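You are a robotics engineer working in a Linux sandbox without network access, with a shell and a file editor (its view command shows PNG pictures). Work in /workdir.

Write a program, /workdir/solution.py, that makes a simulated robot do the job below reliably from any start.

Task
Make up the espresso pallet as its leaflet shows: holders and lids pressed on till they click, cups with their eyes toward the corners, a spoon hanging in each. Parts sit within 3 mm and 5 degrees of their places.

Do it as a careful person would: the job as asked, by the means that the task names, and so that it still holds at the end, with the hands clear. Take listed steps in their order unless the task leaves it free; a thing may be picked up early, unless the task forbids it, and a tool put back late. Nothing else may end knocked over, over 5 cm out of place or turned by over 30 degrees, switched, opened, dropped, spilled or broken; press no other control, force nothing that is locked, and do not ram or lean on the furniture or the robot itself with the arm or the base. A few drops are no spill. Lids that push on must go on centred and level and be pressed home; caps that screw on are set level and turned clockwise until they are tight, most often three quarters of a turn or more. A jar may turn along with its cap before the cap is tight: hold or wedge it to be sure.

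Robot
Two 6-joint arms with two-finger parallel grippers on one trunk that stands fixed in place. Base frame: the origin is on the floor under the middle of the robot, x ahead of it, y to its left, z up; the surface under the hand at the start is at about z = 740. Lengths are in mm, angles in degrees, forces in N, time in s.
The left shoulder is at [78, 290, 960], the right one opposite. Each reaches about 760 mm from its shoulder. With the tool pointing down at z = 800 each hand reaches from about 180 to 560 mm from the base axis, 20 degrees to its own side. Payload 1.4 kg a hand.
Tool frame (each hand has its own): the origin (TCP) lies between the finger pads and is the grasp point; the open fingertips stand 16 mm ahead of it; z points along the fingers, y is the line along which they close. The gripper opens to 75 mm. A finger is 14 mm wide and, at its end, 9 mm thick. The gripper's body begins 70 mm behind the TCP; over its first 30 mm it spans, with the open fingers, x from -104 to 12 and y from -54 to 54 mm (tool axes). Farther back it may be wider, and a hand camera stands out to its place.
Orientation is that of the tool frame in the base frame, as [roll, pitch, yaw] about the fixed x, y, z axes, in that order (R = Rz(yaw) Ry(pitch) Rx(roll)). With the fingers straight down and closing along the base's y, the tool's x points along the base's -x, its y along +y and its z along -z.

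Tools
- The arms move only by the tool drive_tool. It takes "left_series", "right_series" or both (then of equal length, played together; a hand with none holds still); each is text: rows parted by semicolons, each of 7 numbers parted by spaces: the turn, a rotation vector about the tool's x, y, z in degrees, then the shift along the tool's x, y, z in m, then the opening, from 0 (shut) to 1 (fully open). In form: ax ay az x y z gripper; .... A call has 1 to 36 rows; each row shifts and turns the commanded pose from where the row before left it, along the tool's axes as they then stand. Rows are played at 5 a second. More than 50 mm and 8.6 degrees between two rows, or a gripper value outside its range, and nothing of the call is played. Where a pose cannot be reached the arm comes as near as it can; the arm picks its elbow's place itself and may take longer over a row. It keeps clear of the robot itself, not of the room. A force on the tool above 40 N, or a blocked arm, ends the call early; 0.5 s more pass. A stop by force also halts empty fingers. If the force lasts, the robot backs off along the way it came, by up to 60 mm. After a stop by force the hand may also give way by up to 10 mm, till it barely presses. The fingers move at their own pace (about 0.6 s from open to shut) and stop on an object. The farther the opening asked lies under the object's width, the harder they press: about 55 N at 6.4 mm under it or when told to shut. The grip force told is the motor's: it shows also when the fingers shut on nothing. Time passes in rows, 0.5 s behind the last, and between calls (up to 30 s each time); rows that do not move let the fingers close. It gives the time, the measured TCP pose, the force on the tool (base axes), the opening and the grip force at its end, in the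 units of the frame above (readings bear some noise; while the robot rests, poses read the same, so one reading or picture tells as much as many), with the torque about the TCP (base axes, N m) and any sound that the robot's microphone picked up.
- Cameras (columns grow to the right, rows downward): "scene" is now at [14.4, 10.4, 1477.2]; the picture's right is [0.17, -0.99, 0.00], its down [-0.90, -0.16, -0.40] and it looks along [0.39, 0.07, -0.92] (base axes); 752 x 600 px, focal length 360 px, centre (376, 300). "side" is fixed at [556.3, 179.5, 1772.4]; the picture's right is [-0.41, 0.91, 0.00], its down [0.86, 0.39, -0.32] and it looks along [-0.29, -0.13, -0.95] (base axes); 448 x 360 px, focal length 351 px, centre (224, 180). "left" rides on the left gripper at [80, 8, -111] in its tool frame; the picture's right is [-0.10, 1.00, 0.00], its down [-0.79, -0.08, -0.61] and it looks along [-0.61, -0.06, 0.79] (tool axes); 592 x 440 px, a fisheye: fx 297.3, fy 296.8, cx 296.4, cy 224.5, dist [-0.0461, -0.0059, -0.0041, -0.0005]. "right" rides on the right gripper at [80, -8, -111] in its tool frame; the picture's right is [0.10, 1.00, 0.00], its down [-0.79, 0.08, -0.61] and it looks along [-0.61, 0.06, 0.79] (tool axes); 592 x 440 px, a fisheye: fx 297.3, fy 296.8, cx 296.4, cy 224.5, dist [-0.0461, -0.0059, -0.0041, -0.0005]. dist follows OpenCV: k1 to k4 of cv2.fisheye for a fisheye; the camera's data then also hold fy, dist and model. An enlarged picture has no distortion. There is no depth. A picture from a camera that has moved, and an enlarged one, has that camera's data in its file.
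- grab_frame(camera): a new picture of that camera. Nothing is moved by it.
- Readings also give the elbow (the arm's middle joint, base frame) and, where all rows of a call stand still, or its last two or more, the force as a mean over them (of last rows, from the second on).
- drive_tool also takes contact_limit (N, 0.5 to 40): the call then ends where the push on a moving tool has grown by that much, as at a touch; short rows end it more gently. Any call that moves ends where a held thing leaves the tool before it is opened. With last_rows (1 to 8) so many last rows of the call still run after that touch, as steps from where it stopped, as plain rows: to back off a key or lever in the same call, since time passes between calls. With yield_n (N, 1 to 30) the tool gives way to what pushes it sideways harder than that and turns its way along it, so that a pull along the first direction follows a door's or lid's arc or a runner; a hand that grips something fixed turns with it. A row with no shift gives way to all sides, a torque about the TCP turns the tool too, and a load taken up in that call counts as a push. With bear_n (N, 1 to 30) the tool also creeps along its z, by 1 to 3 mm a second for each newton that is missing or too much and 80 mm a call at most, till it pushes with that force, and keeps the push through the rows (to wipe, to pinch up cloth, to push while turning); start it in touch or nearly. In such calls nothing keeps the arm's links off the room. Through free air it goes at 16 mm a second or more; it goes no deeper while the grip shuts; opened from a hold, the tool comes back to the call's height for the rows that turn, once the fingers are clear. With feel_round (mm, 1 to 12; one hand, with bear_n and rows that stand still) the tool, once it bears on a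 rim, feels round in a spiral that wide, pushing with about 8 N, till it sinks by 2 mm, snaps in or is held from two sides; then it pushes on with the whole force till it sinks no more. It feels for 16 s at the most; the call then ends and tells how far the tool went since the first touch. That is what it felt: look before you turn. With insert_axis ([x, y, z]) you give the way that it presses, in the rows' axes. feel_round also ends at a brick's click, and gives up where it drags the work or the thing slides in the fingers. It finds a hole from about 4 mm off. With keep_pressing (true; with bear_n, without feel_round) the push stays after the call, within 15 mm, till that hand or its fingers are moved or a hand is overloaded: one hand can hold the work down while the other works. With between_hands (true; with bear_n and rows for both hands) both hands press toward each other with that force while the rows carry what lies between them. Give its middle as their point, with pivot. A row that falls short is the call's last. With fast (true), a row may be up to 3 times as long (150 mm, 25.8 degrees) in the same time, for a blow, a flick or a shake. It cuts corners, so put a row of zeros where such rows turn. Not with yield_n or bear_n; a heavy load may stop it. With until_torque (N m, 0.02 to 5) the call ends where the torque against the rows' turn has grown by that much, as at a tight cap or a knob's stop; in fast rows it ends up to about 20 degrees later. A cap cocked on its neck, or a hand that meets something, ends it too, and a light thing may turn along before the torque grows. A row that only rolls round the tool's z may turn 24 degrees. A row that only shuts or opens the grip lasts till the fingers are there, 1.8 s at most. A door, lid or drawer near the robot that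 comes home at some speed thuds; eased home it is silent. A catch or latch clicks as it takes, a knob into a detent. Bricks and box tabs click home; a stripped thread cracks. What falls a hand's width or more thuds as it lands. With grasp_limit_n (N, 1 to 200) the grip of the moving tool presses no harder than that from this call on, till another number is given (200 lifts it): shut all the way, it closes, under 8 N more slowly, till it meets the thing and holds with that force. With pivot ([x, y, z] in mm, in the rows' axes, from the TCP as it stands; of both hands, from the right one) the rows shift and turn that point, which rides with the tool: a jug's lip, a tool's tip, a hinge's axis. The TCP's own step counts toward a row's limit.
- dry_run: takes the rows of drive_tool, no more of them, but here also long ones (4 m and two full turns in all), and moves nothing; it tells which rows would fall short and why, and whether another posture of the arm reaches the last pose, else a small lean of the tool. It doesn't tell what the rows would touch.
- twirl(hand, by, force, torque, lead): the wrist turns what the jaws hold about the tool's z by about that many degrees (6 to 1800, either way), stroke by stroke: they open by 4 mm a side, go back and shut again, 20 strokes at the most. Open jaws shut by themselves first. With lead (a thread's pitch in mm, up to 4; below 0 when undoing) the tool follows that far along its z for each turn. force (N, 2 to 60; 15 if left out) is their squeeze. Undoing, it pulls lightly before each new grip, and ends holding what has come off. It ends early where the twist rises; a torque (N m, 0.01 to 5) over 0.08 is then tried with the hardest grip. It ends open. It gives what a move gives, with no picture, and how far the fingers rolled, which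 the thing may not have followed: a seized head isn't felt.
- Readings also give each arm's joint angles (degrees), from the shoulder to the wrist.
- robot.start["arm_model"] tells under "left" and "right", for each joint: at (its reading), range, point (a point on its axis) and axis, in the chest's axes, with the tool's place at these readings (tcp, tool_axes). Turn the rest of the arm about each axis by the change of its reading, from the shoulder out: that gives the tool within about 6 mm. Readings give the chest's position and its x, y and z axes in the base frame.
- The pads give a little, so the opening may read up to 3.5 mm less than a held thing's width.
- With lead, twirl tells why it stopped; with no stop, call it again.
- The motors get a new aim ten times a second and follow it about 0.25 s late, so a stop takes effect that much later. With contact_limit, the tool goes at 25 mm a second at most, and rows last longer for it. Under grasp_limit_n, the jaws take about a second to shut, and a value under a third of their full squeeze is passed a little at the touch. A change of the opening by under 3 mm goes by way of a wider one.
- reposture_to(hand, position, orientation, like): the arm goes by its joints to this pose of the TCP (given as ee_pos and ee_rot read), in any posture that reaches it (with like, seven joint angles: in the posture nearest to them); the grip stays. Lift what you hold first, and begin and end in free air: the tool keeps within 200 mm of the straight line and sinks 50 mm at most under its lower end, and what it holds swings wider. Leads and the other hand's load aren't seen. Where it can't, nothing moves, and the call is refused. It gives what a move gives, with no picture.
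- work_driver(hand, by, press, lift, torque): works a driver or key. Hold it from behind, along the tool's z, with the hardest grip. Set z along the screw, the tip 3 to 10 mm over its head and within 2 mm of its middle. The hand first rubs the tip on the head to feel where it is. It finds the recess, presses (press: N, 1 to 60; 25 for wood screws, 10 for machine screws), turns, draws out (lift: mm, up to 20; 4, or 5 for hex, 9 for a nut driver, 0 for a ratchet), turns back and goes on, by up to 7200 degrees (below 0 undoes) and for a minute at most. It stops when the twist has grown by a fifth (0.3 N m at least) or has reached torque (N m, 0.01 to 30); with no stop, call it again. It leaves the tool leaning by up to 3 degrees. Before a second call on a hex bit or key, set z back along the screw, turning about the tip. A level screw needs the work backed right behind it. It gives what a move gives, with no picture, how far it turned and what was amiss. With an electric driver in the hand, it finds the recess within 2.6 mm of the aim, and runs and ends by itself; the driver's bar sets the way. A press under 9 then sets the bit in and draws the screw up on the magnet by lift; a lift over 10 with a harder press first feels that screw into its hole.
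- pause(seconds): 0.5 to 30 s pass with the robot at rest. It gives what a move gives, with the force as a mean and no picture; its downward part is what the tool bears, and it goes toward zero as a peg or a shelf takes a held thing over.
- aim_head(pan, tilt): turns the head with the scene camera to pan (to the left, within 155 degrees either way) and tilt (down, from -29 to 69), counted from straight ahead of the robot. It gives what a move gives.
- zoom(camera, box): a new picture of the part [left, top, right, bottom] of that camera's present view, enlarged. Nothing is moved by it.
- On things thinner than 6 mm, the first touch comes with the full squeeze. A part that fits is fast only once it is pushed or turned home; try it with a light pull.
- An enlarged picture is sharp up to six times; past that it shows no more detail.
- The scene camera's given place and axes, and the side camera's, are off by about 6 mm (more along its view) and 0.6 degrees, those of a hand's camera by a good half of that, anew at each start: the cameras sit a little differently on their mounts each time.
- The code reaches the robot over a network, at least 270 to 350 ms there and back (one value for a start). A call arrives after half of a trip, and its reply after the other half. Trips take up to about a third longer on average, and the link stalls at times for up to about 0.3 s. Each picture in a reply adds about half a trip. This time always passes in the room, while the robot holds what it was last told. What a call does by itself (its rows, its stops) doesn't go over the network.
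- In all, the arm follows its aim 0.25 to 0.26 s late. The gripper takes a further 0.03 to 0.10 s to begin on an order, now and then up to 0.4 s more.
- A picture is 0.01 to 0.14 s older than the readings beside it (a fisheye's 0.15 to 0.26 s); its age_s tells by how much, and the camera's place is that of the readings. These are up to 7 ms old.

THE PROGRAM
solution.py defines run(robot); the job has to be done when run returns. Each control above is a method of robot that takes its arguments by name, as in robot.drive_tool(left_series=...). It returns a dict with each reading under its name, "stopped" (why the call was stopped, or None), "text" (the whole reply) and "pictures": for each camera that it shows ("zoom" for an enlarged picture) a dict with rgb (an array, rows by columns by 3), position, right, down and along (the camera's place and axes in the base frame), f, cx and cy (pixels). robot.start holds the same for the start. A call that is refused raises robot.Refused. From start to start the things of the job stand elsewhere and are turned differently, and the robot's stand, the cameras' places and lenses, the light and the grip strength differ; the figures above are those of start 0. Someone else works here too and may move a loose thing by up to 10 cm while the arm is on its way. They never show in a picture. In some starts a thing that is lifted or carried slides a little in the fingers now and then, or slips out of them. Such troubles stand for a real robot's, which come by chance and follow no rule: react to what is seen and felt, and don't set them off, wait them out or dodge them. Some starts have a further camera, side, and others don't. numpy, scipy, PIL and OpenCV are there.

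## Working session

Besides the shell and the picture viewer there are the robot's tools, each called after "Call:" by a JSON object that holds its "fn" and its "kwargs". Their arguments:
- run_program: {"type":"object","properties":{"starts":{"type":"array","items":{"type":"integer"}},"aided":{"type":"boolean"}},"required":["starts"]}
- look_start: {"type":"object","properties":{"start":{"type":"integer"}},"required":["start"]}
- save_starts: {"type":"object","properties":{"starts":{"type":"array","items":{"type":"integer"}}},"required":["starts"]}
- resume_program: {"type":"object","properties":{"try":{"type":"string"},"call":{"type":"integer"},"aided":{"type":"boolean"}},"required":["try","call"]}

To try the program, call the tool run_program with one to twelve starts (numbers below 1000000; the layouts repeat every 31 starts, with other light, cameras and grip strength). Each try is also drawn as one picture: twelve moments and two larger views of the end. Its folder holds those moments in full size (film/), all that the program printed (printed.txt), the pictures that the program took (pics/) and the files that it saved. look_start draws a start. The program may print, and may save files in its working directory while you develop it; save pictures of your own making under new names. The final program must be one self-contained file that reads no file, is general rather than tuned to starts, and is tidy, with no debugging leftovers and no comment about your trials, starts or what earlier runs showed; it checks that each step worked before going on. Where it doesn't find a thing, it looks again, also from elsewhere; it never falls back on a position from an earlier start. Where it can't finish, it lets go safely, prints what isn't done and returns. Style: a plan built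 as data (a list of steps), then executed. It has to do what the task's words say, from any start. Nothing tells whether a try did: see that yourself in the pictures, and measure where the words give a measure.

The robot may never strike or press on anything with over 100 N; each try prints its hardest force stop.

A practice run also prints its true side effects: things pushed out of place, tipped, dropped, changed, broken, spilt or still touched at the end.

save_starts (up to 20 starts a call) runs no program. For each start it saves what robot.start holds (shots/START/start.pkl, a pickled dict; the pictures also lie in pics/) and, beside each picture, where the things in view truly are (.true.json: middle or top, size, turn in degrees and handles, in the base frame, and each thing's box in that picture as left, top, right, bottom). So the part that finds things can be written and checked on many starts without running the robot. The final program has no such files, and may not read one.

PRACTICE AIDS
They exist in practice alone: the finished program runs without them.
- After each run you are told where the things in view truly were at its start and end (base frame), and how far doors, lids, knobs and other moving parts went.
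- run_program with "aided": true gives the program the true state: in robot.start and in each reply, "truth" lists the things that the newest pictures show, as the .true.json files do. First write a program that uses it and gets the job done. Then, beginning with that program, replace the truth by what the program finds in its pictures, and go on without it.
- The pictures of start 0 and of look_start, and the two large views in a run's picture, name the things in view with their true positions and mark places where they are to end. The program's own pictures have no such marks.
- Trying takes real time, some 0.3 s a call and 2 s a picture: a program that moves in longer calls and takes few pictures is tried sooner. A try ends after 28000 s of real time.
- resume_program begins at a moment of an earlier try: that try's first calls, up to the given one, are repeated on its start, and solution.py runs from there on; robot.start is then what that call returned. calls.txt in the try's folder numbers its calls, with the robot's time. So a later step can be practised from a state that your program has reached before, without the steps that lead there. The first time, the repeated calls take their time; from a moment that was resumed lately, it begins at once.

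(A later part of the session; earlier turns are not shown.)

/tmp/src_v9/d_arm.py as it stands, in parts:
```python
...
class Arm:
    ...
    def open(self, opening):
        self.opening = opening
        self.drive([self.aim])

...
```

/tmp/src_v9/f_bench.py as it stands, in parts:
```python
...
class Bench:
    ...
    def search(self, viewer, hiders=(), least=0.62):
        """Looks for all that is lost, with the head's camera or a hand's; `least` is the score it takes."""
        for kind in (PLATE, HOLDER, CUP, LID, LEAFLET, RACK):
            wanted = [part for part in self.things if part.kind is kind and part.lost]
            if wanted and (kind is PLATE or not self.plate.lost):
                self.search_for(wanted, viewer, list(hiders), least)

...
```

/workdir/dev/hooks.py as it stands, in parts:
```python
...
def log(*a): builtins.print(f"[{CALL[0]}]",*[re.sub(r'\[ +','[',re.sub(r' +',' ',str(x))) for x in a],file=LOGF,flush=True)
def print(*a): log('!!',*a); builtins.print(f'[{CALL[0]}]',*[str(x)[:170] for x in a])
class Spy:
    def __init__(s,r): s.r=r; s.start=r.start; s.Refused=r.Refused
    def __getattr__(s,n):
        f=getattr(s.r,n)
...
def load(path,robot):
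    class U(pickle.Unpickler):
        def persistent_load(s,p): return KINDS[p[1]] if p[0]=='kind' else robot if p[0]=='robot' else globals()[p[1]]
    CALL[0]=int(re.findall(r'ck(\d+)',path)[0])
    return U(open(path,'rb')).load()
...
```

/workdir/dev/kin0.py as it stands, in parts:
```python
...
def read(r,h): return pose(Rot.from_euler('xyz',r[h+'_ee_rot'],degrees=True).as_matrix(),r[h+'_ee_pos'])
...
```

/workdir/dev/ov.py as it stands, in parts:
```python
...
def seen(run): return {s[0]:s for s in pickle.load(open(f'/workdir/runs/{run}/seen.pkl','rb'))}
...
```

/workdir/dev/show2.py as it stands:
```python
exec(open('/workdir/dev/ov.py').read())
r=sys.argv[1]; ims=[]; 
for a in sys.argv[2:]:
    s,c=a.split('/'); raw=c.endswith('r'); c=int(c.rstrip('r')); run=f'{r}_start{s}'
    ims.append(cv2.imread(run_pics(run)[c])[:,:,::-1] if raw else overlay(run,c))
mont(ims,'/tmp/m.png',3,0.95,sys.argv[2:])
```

```bash
cd /workdir; for r in 023_start96:1334:1389 023_start93:820:885 023_start93:997:1037 023_start66:940:972 023_start66:1047:1062; do IFS=: read a b c <<< $r; echo "# $r"; awk -F'[][]' -v b=$b -v c=$c '$2>=b && $2<=c' runs/$a/log.txt | grep -E 'sight_spoon|straddle|grasp_limit' | sed -E 's/truth \[\(\[//; s/\[\(\[.*//' | cut -c1-150; done; grep -c 'pop' runs/01[5-9]*/log.txt runs/02*/log.txt | grep -v ':0'
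```

```text
# 023_start96:1334:1389
[1334] sight_spoon True lean [6.6 -4.9] tool [19.4 17.9 64.4] w 25.2 0.0 243.0, 179.0, 823.0], 139.0, 8)] 
[1334] choose ==== straddle left spoon [245.3 183.3] h-90 p8 -> [246.4 181.4 850.2] H-90 base cup drop 0 cost 3.3 t2495.3 cpu538 
[1338] sight_spoon True lean [6.9 -4.9] tool [-0.8 -4.2 43.2] w 15.3 0.0 243.0, 179.0, 823.0], 139.0, 8)] 
[1342] sight_spoon True lean [6.9 -4.9] tool [0.7 -2.8 21.7] w 15.3 0.1 243.0, 179.0, 823.0], 139.0, 8)] 
[1345]  drive {'grasp_limit_n': 4} F [1.2, -0.7, 0.7] z 876.3 w 5.5  
[1346] sight_spoon True lean [3.3 -3.5] tool [-0.5 -1.2 8.9] w 5.5 0.1 244.0, 177.0, 823.0], 140.0, 5)] 
[1348] sight_spoon False lean [3.3 -3.5] tool [-1.8 -1.4 8.2] w 5.5 0.0 244.0, 177.0, 823.0], 140.0, 5)] 
[1354] sight_spoon True lean [3.3 -3.6] tool [22.2 18.9 63.3] w 14.6 0.1 244.0, 177.0, 823.0], 140.0, 5)] 
[1354] choose ==== straddle left spoon [246.3 181. ] h90 p-0 -> [246.5 180.4 850.1] H90 base cup drop 0 cost 3.5 t2528.8 cpu546 
[1359] sight_spoon True lean [4.4 -3.3] tool [3.6 0.5 41.5] w 14.6 0.0 244.0, 177.0, 823.0], 140.0, 5)] 
[1364] sight_spoon True lean [4.2 -3.3] tool [1.1 -0.4 22.6] w 14.6 0.1 244.0, 177.0, 823.0], 140.0, 5)] 
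[1366]  drive {'grasp_limit_n': 4} F [0.3, 0.2, -0.8] z 875.3 w 5.5  
[1367] sight_spoon False lean [4.2 -3.3] tool [1.1 -0.2 8.5] w 5.5 0.1 244.0, 177.0, 823.0], 140.0, 5)] 
[1373] sight_spoon True lean [3.5 -5. ] tool [22.8 -21.2 66.9] w 15.1 0.0 244.0, 177.0, 823.0], 140.0, 5)] 
[1373] choose ==== straddle left spoon [245.6 183.4] h-90 p8 -> [245.8 182.1 850.6] H-90 base cup drop 0 cost 3.6 t2566.1 cpu555 
[1378] sight_spoon True lean [2.9 5.7] tool [2. -4.5 43.4] w 15.1 0.0 244.0, 177.0, 823.0], 140.0, 5)] 
[1383] sight_spoon True lean [2.7 5.7] tool [0.2 -1.9 22.5] w 15.1 0.2 244.0, 177.0, 823.0], 140.0, 5)] 
[1385]  drive {'grasp_limit_n': 4} F [-1.8, 1.2, -0.4] z 876.8 w 4.9  
[1386] sight_spoon False lean [2.7 5.7] tool [-0.3 -1.5 9. ] w 4.9 0.0 244.0, 177.0, 823.0], 140.0, 5)] 
# 023_start93:820:885
[820] choose ==== straddle left spoon [316.5 126.6] h-90 p8 -> [315.6 124. 849.5] H-90 base cup drop 0 cost 3.2 t1583.3 cpu380 
[824] sight_spoon True lean [7.4 5.7] tool [0.8 -0.5 44.6] w 15.4 0.1 310.0, 125.0, 823.0], 54.0, 8)] 
[828] sight_spoon True lean [7.5 5.7] tool [-0.8 -1.8 21.7] w 15.4 0.1 310.0, 125.0, 823.0], 54.0, 8)] 
[830]  drive {'grasp_limit_n': 4} F [-0.1, -0.2, 0.3] z 873.9 w 5.7  
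[831] sight_spoon True lean [5.2 6.7] tool [0.6 -1.8 9.2] w 5.7 0.0 310.0, 123.0, 823.0], 55.0, 6)] 
[833] sight_spoon True lean [5.1 6.4] tool [-0.7 -2. 9.1] w 5.7 0.0 310.0, 123.0, 823.0], 55.0, 6)] 
[835] sight_spoon True lean [1.2 8.9] tool [-1.1 -2.3 8.9] w 5.7 0.1 310.0, 123.0, 823.0], 55.0, 6)] 
[841] sight_spoon True lean [4.8 7.8] tool [19. 18.8 65.9] w 14.6 0.0 310.0, 123.0, 823.0], 55.0, 6)] 
[841] choose ==== straddle left spoon [315. 126.1] h-90 p8 -> [315.1 124.6 849.7] H-90 base cup drop 0 cost 3.5 t1620.8 cpu391 
[845] sight_spoon True lean [5. 7.7] tool [4. -0.1 44. ] w 14.6 0.2 310.0, 123.0, 823.0], 55.0, 6)] 
[851] sight_spoon True lean [5. 7.7] tool [-1.4 -1.9 19.7] w 14.6 0.1 310.0, 123.0, 823.0], 55.0, 6)] 
[854]  drive {'grasp_limit_n': 4} F [0.6, -0.4, 0.0] z 874.9 w 5.2  
[855] sight_spoon True lean [-2.4 6.3] tool [-0.6 -2.3 8.6] w 5.2 0.0 310.0, 124.0, 824.0], 56.0, 7)] 
[857] sight_spoon True lean [1.3 5.8] tool [1.9 -1.7 8.2] w 5.2 0.1 310.0, 124.0, 824.0], 55.0, 5)] 
[863] sight_spoon True lean [-0.6 5.9] tool [24.2 20.9 67. ] w 15.0 0.0 310.0, 123.0, 824.0], 55.0, 5)] 
[863] choose ==== straddle left spoon [313.6 124.8] h-180 p16 -> [314.9 124.4 850. ] H-180 base cup drop 0 cost 2.0 t1659.6 cpu400 
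[867] sight_spoon True lean [-0.9 5.2] tool [0.1 2.5 46.1] w 27.1 0.2 310.0, 123.0, 824.0], 55.0, 5)] 
[872] sight_spoon True lean [-0.9 5.1] tool [-4.5 1.1 20.6] w 27.1 0.1 310.0, 123.0, 824.0], 55.0, 5)] 
[875]  drive {'grasp_limit_n': 4} F [2.1, -2.8, 0.7] z 873.1 w 19.6  
[876] sight_spoon True lean [-0.9 5.2] tool [-2.4 0.7 8.4] w 19.6 0.0 310.0, 123.0, 824.0], 55.0, 5)] 
[878] sight_spoon True lean [-1.2 5.2] tool [-1.3 0.6 8.7] w 19.7 0.0 310.0, 123.0, 824.0], 55.0, 5)] 
[880] sight_spoon True lean [-3. 3.2] tool [-1.8 -1.1 9. ] w 19.0 0.1 309.0, 124.0, 824.0], 56.0, 5)] 
[882] sight_spoon True lean [-4.6 1.2] tool [-2.4 -1.9 9.4] w 19.0 0.1 309.0, 125.0, 824.0], 57.0, 6)] 
# 023_start93:997:1037
[997] sight_spoon True lean [-4.5 1.7] tool [17.6 24.4 68. ] w 26.8 0.0 309.0, 125.0, 824.0], 57.0, 5)] 
[997] choose ==== straddle left spoon [312.9 121.3] h-90 p8 -> [314.4 122.3 849.4] H-90 base cup drop 0 cost 3.8 t1907.1 cpu474 
[1001] sight_spoon True lean [-4.3 1.3] tool [1.3 -0.3 43.7] w 14.7 0.0 309.0, 125.0, 824.0], 57.0, 5)] 
[1005] sight_spoon True lean [-4.1 1.6] tool [-1.9 -1.6 21. ] w 14.7 0.0 309.0, 125.0, 824.0], 57.0, 5)] 
[1008]  drive {'grasp_limit_n': 4} F [-2.4, 1.7, 0.1] z 873.9 w 5.6  
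[1009] sight_spoon True lean [-3.2 -0. ] tool [0.7 -1.3 8.5] w 5.6 0.0 309.0, 125.0, 824.0], 57.0, 5)] 
[1011] sight_spoon False lean [-3.2 -0. ] tool [0.6 -1.2 8.1] w 5.6 0.1 309.0, 125.0, 824.0], 57.0, 5)] 
[1017] sight_spoon True lean [-4.1 1.8] tool [22.8 19.8 67.5] w 14.6 0.1 309.0, 125.0, 824.0], 57.0, 5)] 
[1017] choose ==== straddle left spoon [314. 123.1] h-90 p24 -> [315. 123.6 849.3] H-90 base cup drop 0 cost 4.0 t1944.1 cpu485 
[1021] sight_spoon True lean [-4. 2.1] tool [2.4 -0.9 44.4] w 14.6 0.1 309.0, 125.0, 824.0], 57.0, 5)] 
[1026] sight_spoon True lean [-4.1 2.1] tool [-0.3 -4. 22.6] w 14.6 0.1 309.0, 125.0, 824.0], 57.0, 5)] 
[1029]  drive {'grasp_limit_n': 4} F [0.4, -0.4, -0.8] z 872.9 w 5.0  
[1030] sight_spoon True lean [-2.8 -2. ] tool [-1.2 -3.1 10.2] w 5.0 0.1 309.0, 125.0, 824.0], 57.0, 5)] 
[1032] sight_spoon True lean [-2.8 -0.7] tool [0.3 -2.5 10. ] w 5.0 0.1 309.0, 125.0, 824.0], 57.0, 5)] 
[1034] sight_spoon True lean [-0.1 9. ] tool [1.9 -2.6 10. ] w 5.0 0.1 309.0, 124.0, 823.0], 57.0, 3)] 
# 023_start66:940:972
[940] sight_spoon True lean [-2.4 4.4] tool [33.6 -42.6 57.6] w 25.3 0.0 492.0, 101.0, 823.0], 136.0, 6)] 
[940] choose ==== straddle left spoon [491.6 91.9] h90 p16 -> [491.9 91.1 849.5] H90 base cup drop 0 cost 4.1 t1706.8 cpu384 
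[945] sight_spoon True lean [-4.5 2.6] tool [-1.4 -1.2 43. ] w 14.8 0.0 492.0, 101.0, 823.0], 136.0, 6)] 
[950] sight_spoon True lean [-4.7 2.5] tool [-0.4 3.8 19.6] w 14.8 0.2 492.0, 101.0, 823.0], 136.0, 6)] 
[952]  drive {'grasp_limit_n': 4} F [-3.1, 0.9, -0.3] z 876.0 w 4.3  
[953] sight_spoon True lean [-2.8 1.8] tool [0.5 3.4 8.8] w 4.3 0.0 493.0, 100.0, 823.0], 137.0, 5)] 
[955] sight_spoon True lean [1.8 4.3] tool [2.1 4.1 9.2] w 4.3 0.0 492.0, 101.0, 824.0], 137.0, 6)] 
[957] sight_spoon True lean [1.6 4.2] tool [0.9 3.6 8.6] w 4.3 0.1 492.0, 101.0, 824.0], 137.0, 6)] 
[959] sight_spoon True lean [1.7 6.9] tool [0.9 3.6 8.6] w 4.3 0.1 492.0, 101.0, 824.0], 137.0, 6)] 
[961] sight_spoon True lean [-0.2 6.1] tool [-0.1 4. 8.7] w 4.3 0.1 493.0, 100.0, 823.0], 137.0, 5)] 
[967] sight_spoon False lean [-0.2 6.1] tool [-22. 17.7 65.2] w 14.5 0.0 493.0, 100.0, 823.0], 137.0, 5)] 
[971] sight_spoon True lean [-2. -8.9] tool [1.5 -34.1 67.2] w 14.5 0.0 493.0, 100.0, 823.0], 137.0, 5)] 
# 023_start66:1047:1062
[1047] sight_spoon True lean [6.8 -1. ] tool [24.5 -18. 67. ] w 14.7 0.0 357.0, 95.0, 823.0], -134.0, 7)] 
[1047] choose ==== straddle left spoon [353. 79.1] h90 p8 -> [354.8 80.9 849.5] H90 base cup drop 0 cost 3.2 t1917.3 cpu439 
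[1051] sight_spoon True lean [7. -1.5] tool [6.4 3.1 43.9] w 14.7 0.1 357.0, 95.0, 823.0], -134.0, 7)] 
[1056] sight_spoon True lean [7. -1.7] tool [-0.3 0.3 21.3] w 14.7 0.1 357.0, 95.0, 823.0], -134.0, 7)] 
[1058]  drive {'grasp_limit_n': 4} F [1.1, -0.1, 0.7] z 874.7 w 4.7  
[1059] sight_spoon False lean [7. -1.7] tool [-0.2 0.8 8.5] w 4.7 0.1 356.0, 94.0, 824.0], -134.0, 4)] 
runs/019_start11/log.txt:2
runs/019_start36/log.txt:2
runs/023_start93/log.txt:1
runs/023_start98/log.txt:1
```

```bash
cd /workdir; python3 - <<'E'
import re,glob,collections
C=collections.defaultdict(list)
for f in sorted(glob.glob('runs/02[0-3]*/log.txt')):
    L=open(f).read().split('\n'); last=None; snap=None
    for i,l in enumerate(L):
        if 'line_up' in l: last=0; snap=None
        m=re.search(r'\] bear (\d+)',l)
        if m: last=int(m.group(1))
        m=re.search(r'seat (holder|lid) (True|False)',l)
        if m: C[m.group(1),m.group(2)].append(last)
        if 'pop' in l: print(f[5:16],l[:110],'|',[x[:90] for x in L[:i] if '====' in x][-1])
for k,v in C.items(): print(k,sorted(collections.Counter(v).items()))
E
```

```text
023_start93 [102]  drive  F [-4.7, -3.6, 1.2] z 794.6 w 53.4  ['heard: pop'] | [91] choose ==== shove right holder [290.8 9.7] h45 p8 -> [321.1 9.7 767. ] H50 base None 
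023_start98 [629]  drive  F [-4.0, 2.7, 8.2] z 862.3 w 57.6  ['heard: pop'] | [599] choose ==== move left lid [709.6 91.1] h-150 p49 -> [442.2 69.2 839.5] H-150 base cu
('holder', 'True') [(0, 19), (6, 17), (7, 3), (9, 1), (11, 1), (18, 1)]
('lid', 'True') [(0, 3), (6, 4), (9, 12), (12, 15), (15, 3), (18, 1), (23, 1), (27, 2)]
('lid', 'False') [(0, 3), (11, 1), (15, 3), (19, 3)]
('holder', 'False') [(0, 2), (26, 7)]
```

```bash
cd /workdir; ls runs/023_start98 runs/023_start98/film | head -60; python3 dev/show2.py 023 98/686r 98/1283r 98/1309r 98/1346r 98/1444r 98/1459r
```

```text
runs/023_start98:
calls.txt
ck1025.pkl
ck1180.pkl
ck123.pkl
ck1254.pkl
ck1276.pkl
ck1280.pkl
ck1346.pkl
ck1369.pkl
ck1373.pkl
ck1402.pkl
ck1405.pkl
ck1434.pkl
ck1437.pkl
ck1441.pkl
ck1444.pkl
ck1448.pkl
ck1452.pkl
ck1456.pkl
ck1459.pkl
ck164.pkl
ck289.pkl
ck325.pkl
ck352.pkl
ck383.pkl
ck413.pkl
ck48.pkl
ck482.pkl
ck533.pkl
ck599.pkl
ck686.pkl
ck745.pkl
ck810.pkl
film
film.png
log.txt
pics
printed.txt
seen.pkl
solution.py

runs/023_start98/film:
00_0s.png
01_97s.png
02_263s.png
03_480s.png
04_791s.png
05_1015s.png
06_1270s.png
07_1539s.png
08_1839s.png
09_1957s.png
10_2306s.png
11_2620s.png
```

View /tmp/m.png

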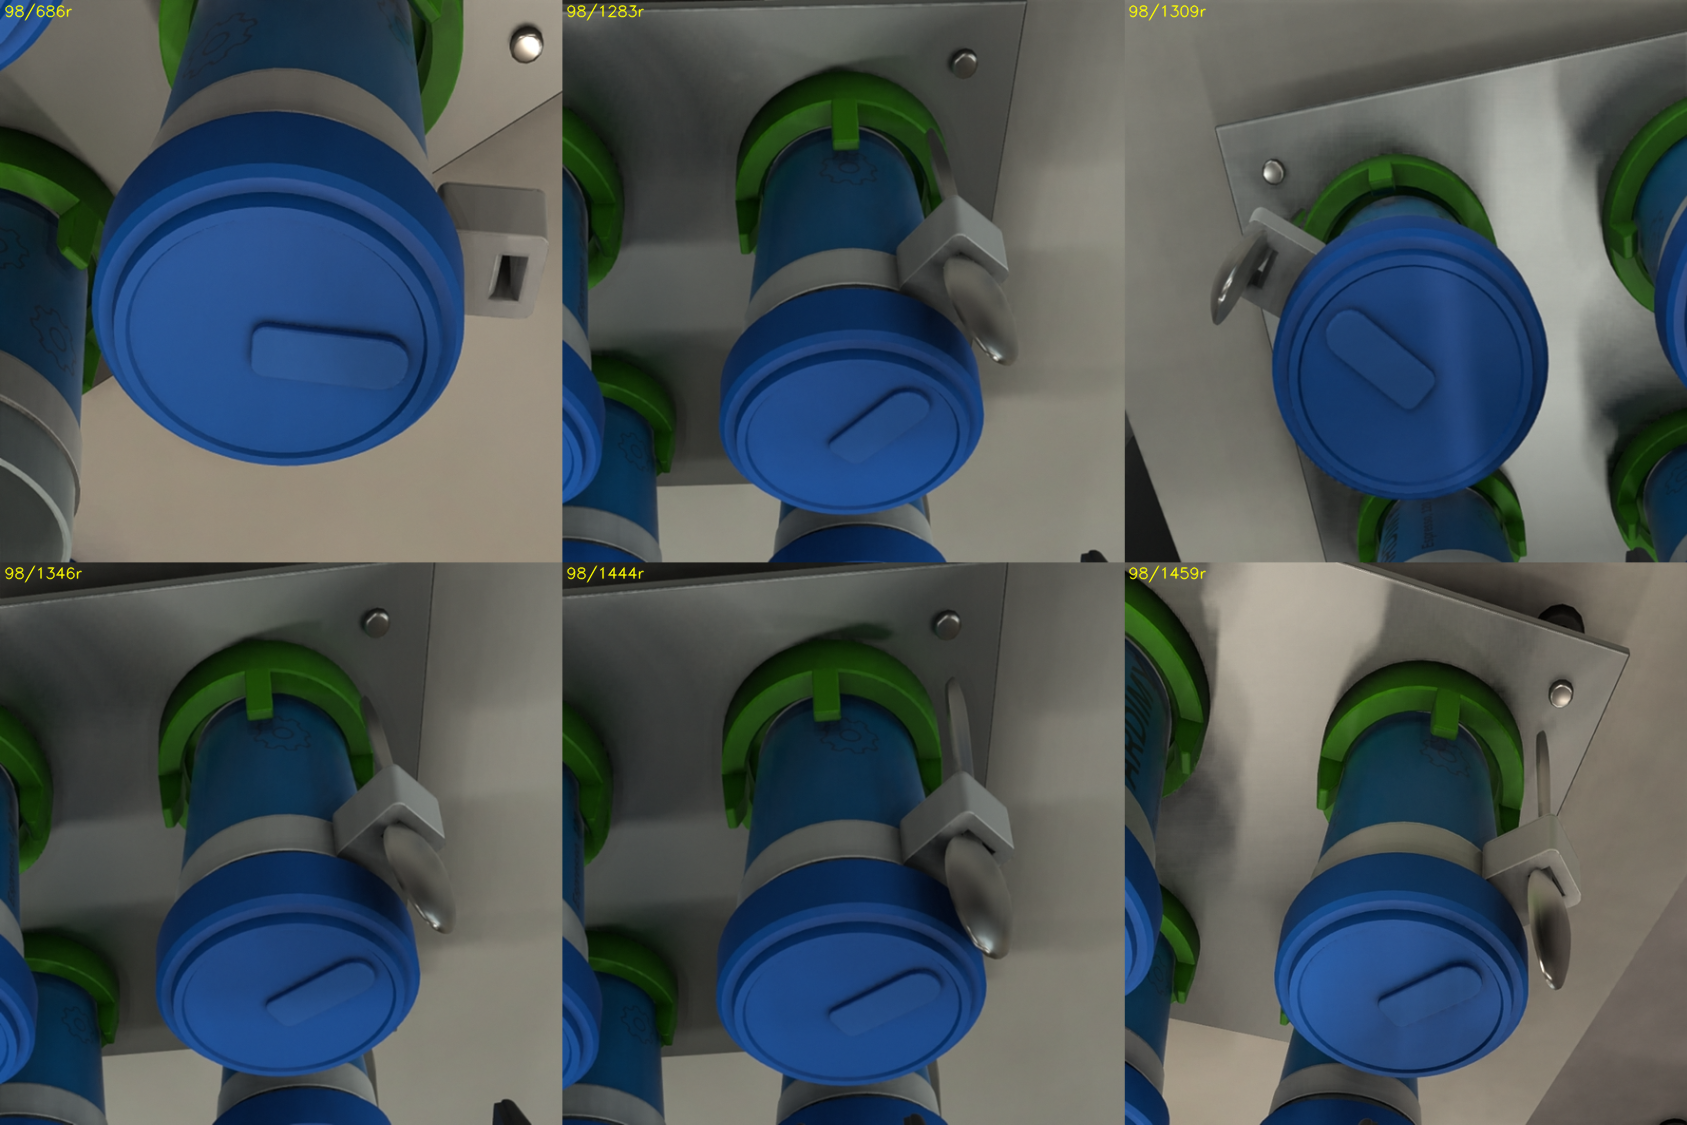

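```bash
cd /workdir; python3 - <<'E'
import pickle,numpy as np
S=pickle.load(open('runs/023_start98/seen.pkl','rb'))
last=None
for s in S:
    c,T=s[0],s[-1]
    if c<400: continue
    r=[(t['name'][-6:],t['centre'],t['yaw'],t['tilt']) for t in T if np.hypot(t['centre'][0]-442,t['centre'][1]-60)<15 and 'spoon' not in t['name']]
    if r!=last and len(r)>1: print(c,r); last=r
E
grep -n -i 'snap\|pop' runs/023_start98/log.txt | cut -c1-120; grep -B12 -A6 pop runs/019_start11/log.txt | cut -c1-150 | head -60
```

```text
400 [('so cup', [442.0, 63.0, 851.0], 90.0, 0), ('holder', [442.0, 57.0, 780.0], -134.0, 0)]
402 [('so cup', [441.0, 63.0, 835.0], 90.0, 0), ('holder', [442.0, 57.0, 780.0], -134.0, 0)]
403 [('so cup', [441.0, 63.0, 836.0], 90.0, 0), ('holder', [442.0, 57.0, 780.0], -134.0, 0)]
405 [('so cup', [442.0, 64.0, 836.0], 90.0, 0), ('holder', [442.0, 57.0, 780.0], -134.0, 0)]
412 [('so cup', [443.0, 66.0, 811.0], 90.0, 0), ('holder', [442.0, 57.0, 780.0], -134.0, 0)]
617 [('so cup', [443.0, 66.0, 811.0], 90.0, 0), ('so lid', [439.0, 59.0, 878.0], 92.0, 1), ('holder', [442.0, 57.0, 780.0], -134.0, 0)]
622 [('so cup', [443.0, 66.0, 811.0], 90.0, 0), ('so lid', [444.0, 56.0, 863.0], 92.0, 1), ('holder', [442.0, 57.0, 780.0], -134.0, 0)]
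633 [('so cup', [443.0, 61.0, 814.0], 94.0, 4), ('so lid', [446.0, 49.0, 860.0], 91.0, 1), ('holder', [442.0, 56.0, 781.0], -135.0, 0)]
650 [('so cup', [441.0, 63.0, 812.0], 94.0, 0), ('holder', [442.0, 56.0, 781.0], -135.0, 0)]
661 [('so cup', [441.0, 63.0, 812.0], 94.0, 0), ('so lid', [442.0, 55.0, 876.0], 91.0, 1), ('holder', [442.0, 56.0, 781.0], -135.0, 0)]
665 [('so cup', [441.0, 63.0, 812.0], 94.0, 0), ('so lid', [442.0, 55.0, 861.0], 91.0, 1), ('holder', [442.0, 56.0, 781.0], -135.0, 0)]
684 [('so cup', [441.0, 63.0, 811.0], 94.0, 0), ('so lid', [442.0, 55.0, 849.0], 91.0, 0), ('holder', [442.0, 57.0, 780.0], -135.0, 0)]
964 [('so cup', [441.0, 63.0, 811.0], 94.0, 0), ('so lid', [441.0, 55.0, 849.0], 92.0, 0), ('holder', [442.0, 57.0, 780.0], -135.0, 0)]
1023 [('so cup', [441.0, 63.0, 811.0], 95.0, 0), ('so lid', [442.0, 55.0, 849.0], 92.0, 0), ('holder', [442.0, 57.0, 780.0], -135.0, 0)]
1302 [('so cup', [441.0, 63.0, 811.0], 95.0, 0), ('so lid', [442.0, 55.0, 849.0], 85.0, 0), ('holder', [442.0, 57.0, 780.0], -135.0, 0)]
1326 [('so cup', [442.0, 64.0, 811.0], 95.0, 0), ('so lid', [442.0, 56.0, 849.0], 83.0, 0), ('holder', [442.0, 57.0, 780.0], -135.0, 0)]
1345 [('so cup', [443.0, 65.0, 811.0], 89.0, 0), ('so lid', [443.0, 58.0, 849.0], 76.0, 0), ('holder', [442.0, 57.0, 780.0], -135.0, 0)]
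64:[117]  drive  F [8.1, 3.8, 4.2] z 783.2 w 54.1  ['heard: snap']
91:[158]  drive  F [5.3, 3.0, 5.8] z 785.7 w 53.9  ['heard: snap']
198:[283]  drive  F [1.4, 0.1, 7.2] z 785.3 w 54.1  ['heard: snap']
224:[319]  drive  F [-0.4, 0.1, 2.9] z 783.3 w 55.8  ['heard: snap']
350:[526]  drive  F [-2.9, -3.1, 9.6] z 858.3 w 57.5  ['heard: snap']
391:[592]  drive  F [2.4, 0.7, 12.3] z 855.8 w 57.5  ['heard: snap']
414:[629]  drive  F [-4.0, 2.7, 8.2] z 862.3 w 57.6  ['heard: pop']
441:[679]  drive  F [-2.7, -1.2, 3.1] z 860.1 w 57.7  ['heard: snap']
482:[738]  drive  F [2.6, 1.0, 10.0] z 852.0 w 57.6  ['heard: snap']
884:[1323]  drive  F [2.6, -0.7, 0.5] z 860.7 w 69.3  ['heard: snap']
[467] refit lid True [617.6 40. 743.4] y-56.6 t1.4 d[-0.3 -0. 0.3 0.4] 0.99/80 0.88/36 0.94/115
[469]  drive {'grasp_limit_n': 200} F [6.6, -2.0, 1.5] z 766.5 w 56.9  
[471] sight_load lid w56.9 t1.6 d[-0.6 -0.2 0.8 0. -0.3 -0. ] 1.00/69 0.71/27 0.90/96
[473] refit plate True [419.8 95.5 769.5] y2.7 t0.3 d[0.5 -3. 2.5 -0.1] 0.72/310 0.73/311 0.77/439
[474] refit cup True [463.9 55.9 774.5] y-41.9 t0.4 d[0. 0.5 -0.2 0. ] 0.81/93 0.00/0 0.81/93
[475] sight_load lid w56.9 t0.5 d[0. 0. 0. 0. -0.1 -0. ] 0.99/68 0.66/25 0.87/93
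[477] refit plate True [419.7 95.1 769.3] y2.7 t0.4 d[-0.1 -0.4 -0.2 -0.1] 0.78/305 0.82/421
[478] refit cup True [463.9 55.3 774.2] y-41.9 t0.5 d[0.2 -0.1 -0.1 -0. ] 0.79/79 0.00/0 0.79/78
[479] sight_load lid w56.9 t0.7 d[-0. -0. 0. 0. -0. -0.] 0.97/67 0.66/25 0.86/92
[480] line_up n8 (0, 0) [0. -0.4 16.5 0.1 -0.1 0.3] 
[481]  drive {'contact_limit': 7.0} F [1.7, 0.1, 0.8] z 865.6 w 56.9 row 8 the force on the tool  
[484]  drive  F [-3.7, 2.4, 6.3] z 864.1 w 56.9  
[485]  drive  F [-2.4, 1.6, 8.9] z 862.7 w 56.9  ['heard: snap, pop']
[486] lower [4.7 -0.8 -0.9 0.4 -1.3 0.3] 
[486] seat lid True n6 
[490] refit plate True [416.6 98. 768.2] y2.3 t0.2 d[-3. 2.9 1.2 -0.4] 0.74/435 0.73/429 0.61/613
[491] refit cup True [463.2 55.4 772.8] y-42.0 t0.3 d[2.6 -2.5 -0. 0.3] 1.00/93 0.90/98 0.84/231
[492] refit lid True [463.1 55.9 840.3] y-43.2 t0.4 d[-0.1 0.2 -0. -1.2] 1.00/93 0.56/44 0.82/141
[492] survey >>>> lid [-0.2 0.1 -0. -0. 0.6 -1.2] az127 fast False truth [] [-87.0] 0.82/141
--
[503]  drive {'grasp_limit_n': 200} F [-1.7, 1.2, 0.1] z 863.2 w 58.4  
[505] stays cup True 0.63/37
[506] sight_load lid w58.4 t0.7 d[-0.2 -0.1 -0.2 0.1 -0.1 0.4] 1.00/80 1.00/56 1.00/136
[508] refit plate True [420.5 98. 769. ] y2.9 t0.5 d[0.1 -0.2 0.3 -0. ] 0.65/271 0.65/274 0.71/425
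[509] refit cup False [467.4 55.2 774.3] y-41.4 t1.0 d[0. 0. 0. 0.] 0.21/18
[509] line_up n2 (0, 0) [2. -0.3 30.1 -0.2 0.1 0.2] 
[509] !! Trouble with the lid at corner 2: the cup is not as it was.
[512] refit plate True [420.4 97.6 769. ] y2.8 t0.5 d[-0.1 -0.4 -0. -0.1] 0.66/275 0.67/277 0.71/417
[513] refit cup False [467.3 54.8 774.3] y-41.5 t1.0 d[0. 0. 0. 0.] 0.20/19
[513] line_up n2 (0, 0) [3. -0.4 30.8 -0.3 -0.1 0.6] 
[515]  drive  F [1.8, -3.8, 4.4] z 829.3 w 58.4 row 25 the force on the tool passed its limit at 44 N (the readings are from after the stop); the comm
[517]  drive  F [-0.1, 0.4, 9.7] z 827.4 w 58.4 row 15 the force on the tool passed its limit at 40 N (the readings are from after the stop); the comm
[519]  drive  F [3.3, -1.0, -1.1] z 900.8 w 58.4  ['heard: pop, pop, thud, thud', 'stops so far: 2, the hardest at 44 N']
[520]  drive  F [-3.0, -0.1, 5.4] z 818.7 w 58.3 row 8 the force on the tool passed its limit at 44 N (the readings are from after the stop); the comm
[520] !! Trouble with the lid at corner 2: the left arm was stopped: stopped in row 8 (left hand): the force on the tool passed its limit at 44 N (the
[522]  drive  F [1.9, -1.8, 0.1] z 890.7 w 58.3  ['stops so far: 3, the hardest at 44 N']
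[523] refit plate False [420.4 97.6 769. ] y2.8 t0.5 d[0. 0. 0. 0.] 0.33/138 0.34/142
[523] line_up n1 (0, 0) [0.3 -1.3 27.5 0.2 0.1 -0.4] 
[525]  drive  F [-1.0, 0.1, 30.1] z 809.2 w 58.3  ['stops so far: 3, the hardest at 44 N']
```

```bash
cd /workdir; grep -n 'fast\|heard\|handled' src/*.py | grep -v '^src/i_run.py.*"""' | cut -c1-170; grep -n 'def apart' -A4 src/a_geom.py; sed -n 1,30p src/a_geom.py
```

```text
src/c_parts.py:122:        self.fast = False               # it has snapped on its base
src/c_parts.py:123:        self.handled = False            # a hand has moved it
src/d_arm.py:102:        self.heard = ''
src/d_arm.py:122:        self.heard += ' '.join(re.findall(r'heard: .*', reply.get('text', '')))
src/f_bench.py:44:                if member is part or not (member.kind is SPOON and member.handled)
src/h_work.py:231:        part.base, part.offset, part.handled, arm.load = arm, offset, True, part
src/h_work.py:256:        """Grips a part that is fast on another, and takes both through a small level motion."""
src/h_work.py:259:        end, arm.heard, handle.base.handled = motion @ handle.pose @ inv(offset), '', True
src/h_work.py:263:        handle.fast = 'pop' not in arm.heard
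src/h_work.py:309:            if 'snap' in arm.heard or height < end + 0.7 or arm.push > TOUCH or arm.lag > 5:
src/h_work.py:326:            if 'snap' in arm.heard or 'pop' in arm.heard or apart(arm.pose, tool) > 4.5:
src/h_work.py:355:        arm.heard = ''
src/h_work.py:363:        return 'snap' in arm.heard
src/h_work.py:371:            arm.heard = ''
src/h_work.py:379:                part.seat, part.fast = move.offset, arm.heard.rfind('snap') > arm.heard.rfind('pop')
src/i_run.py:122:        if not seen and not part.fast:
src/i_run.py:132:            clear = self.bench.plate.handled or self.planner.plate_shift() is None
src/i_run.py:139:        if kind in (HOLDER, LID) and not part.fast:
src/i_run.py:147:        if part.fast:
src/i_run.py:167:        handles = [other for other in self.bench.parts if other.base is part and other.fast]
src/i_run.py:240:                if not fault or mends == MENDS or (there and there.fast) or attempt == TRIES - 1:
101:def apart(a, b):
102-    """The level distance between two poses."""
103-    return norm(a[:2, 3] - b[:2, 3])
104-
105-
"""Makes up the espresso pallet: holders, cups, lids and spoons, in the leaflet's order.

Parts are found by fitting their outlines to the pictures. Every grasp and every placing is
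aimed with the hand's own camera from close by, and is checked before the next step begins.
Lengths are in mm, angles in degrees, poses are 4 x 4 matrices in the base frame.
"""
import contextlib
import functools
import itertools
import math
import re
from dataclasses import dataclass, field

import cv2
import numpy as np
from scipy.optimize import least_squares
from scipy.spatial import ConvexHull
from scipy.spatial.distance import cdist

cv2.setNumThreads(1)
inv = np.linalg.inv
norm = np.linalg.norm
SAME = np.eye(4)


class Trouble(Exception):
    """A step did not work as it should."""


# ---------------------------------------------------------------- poses
```

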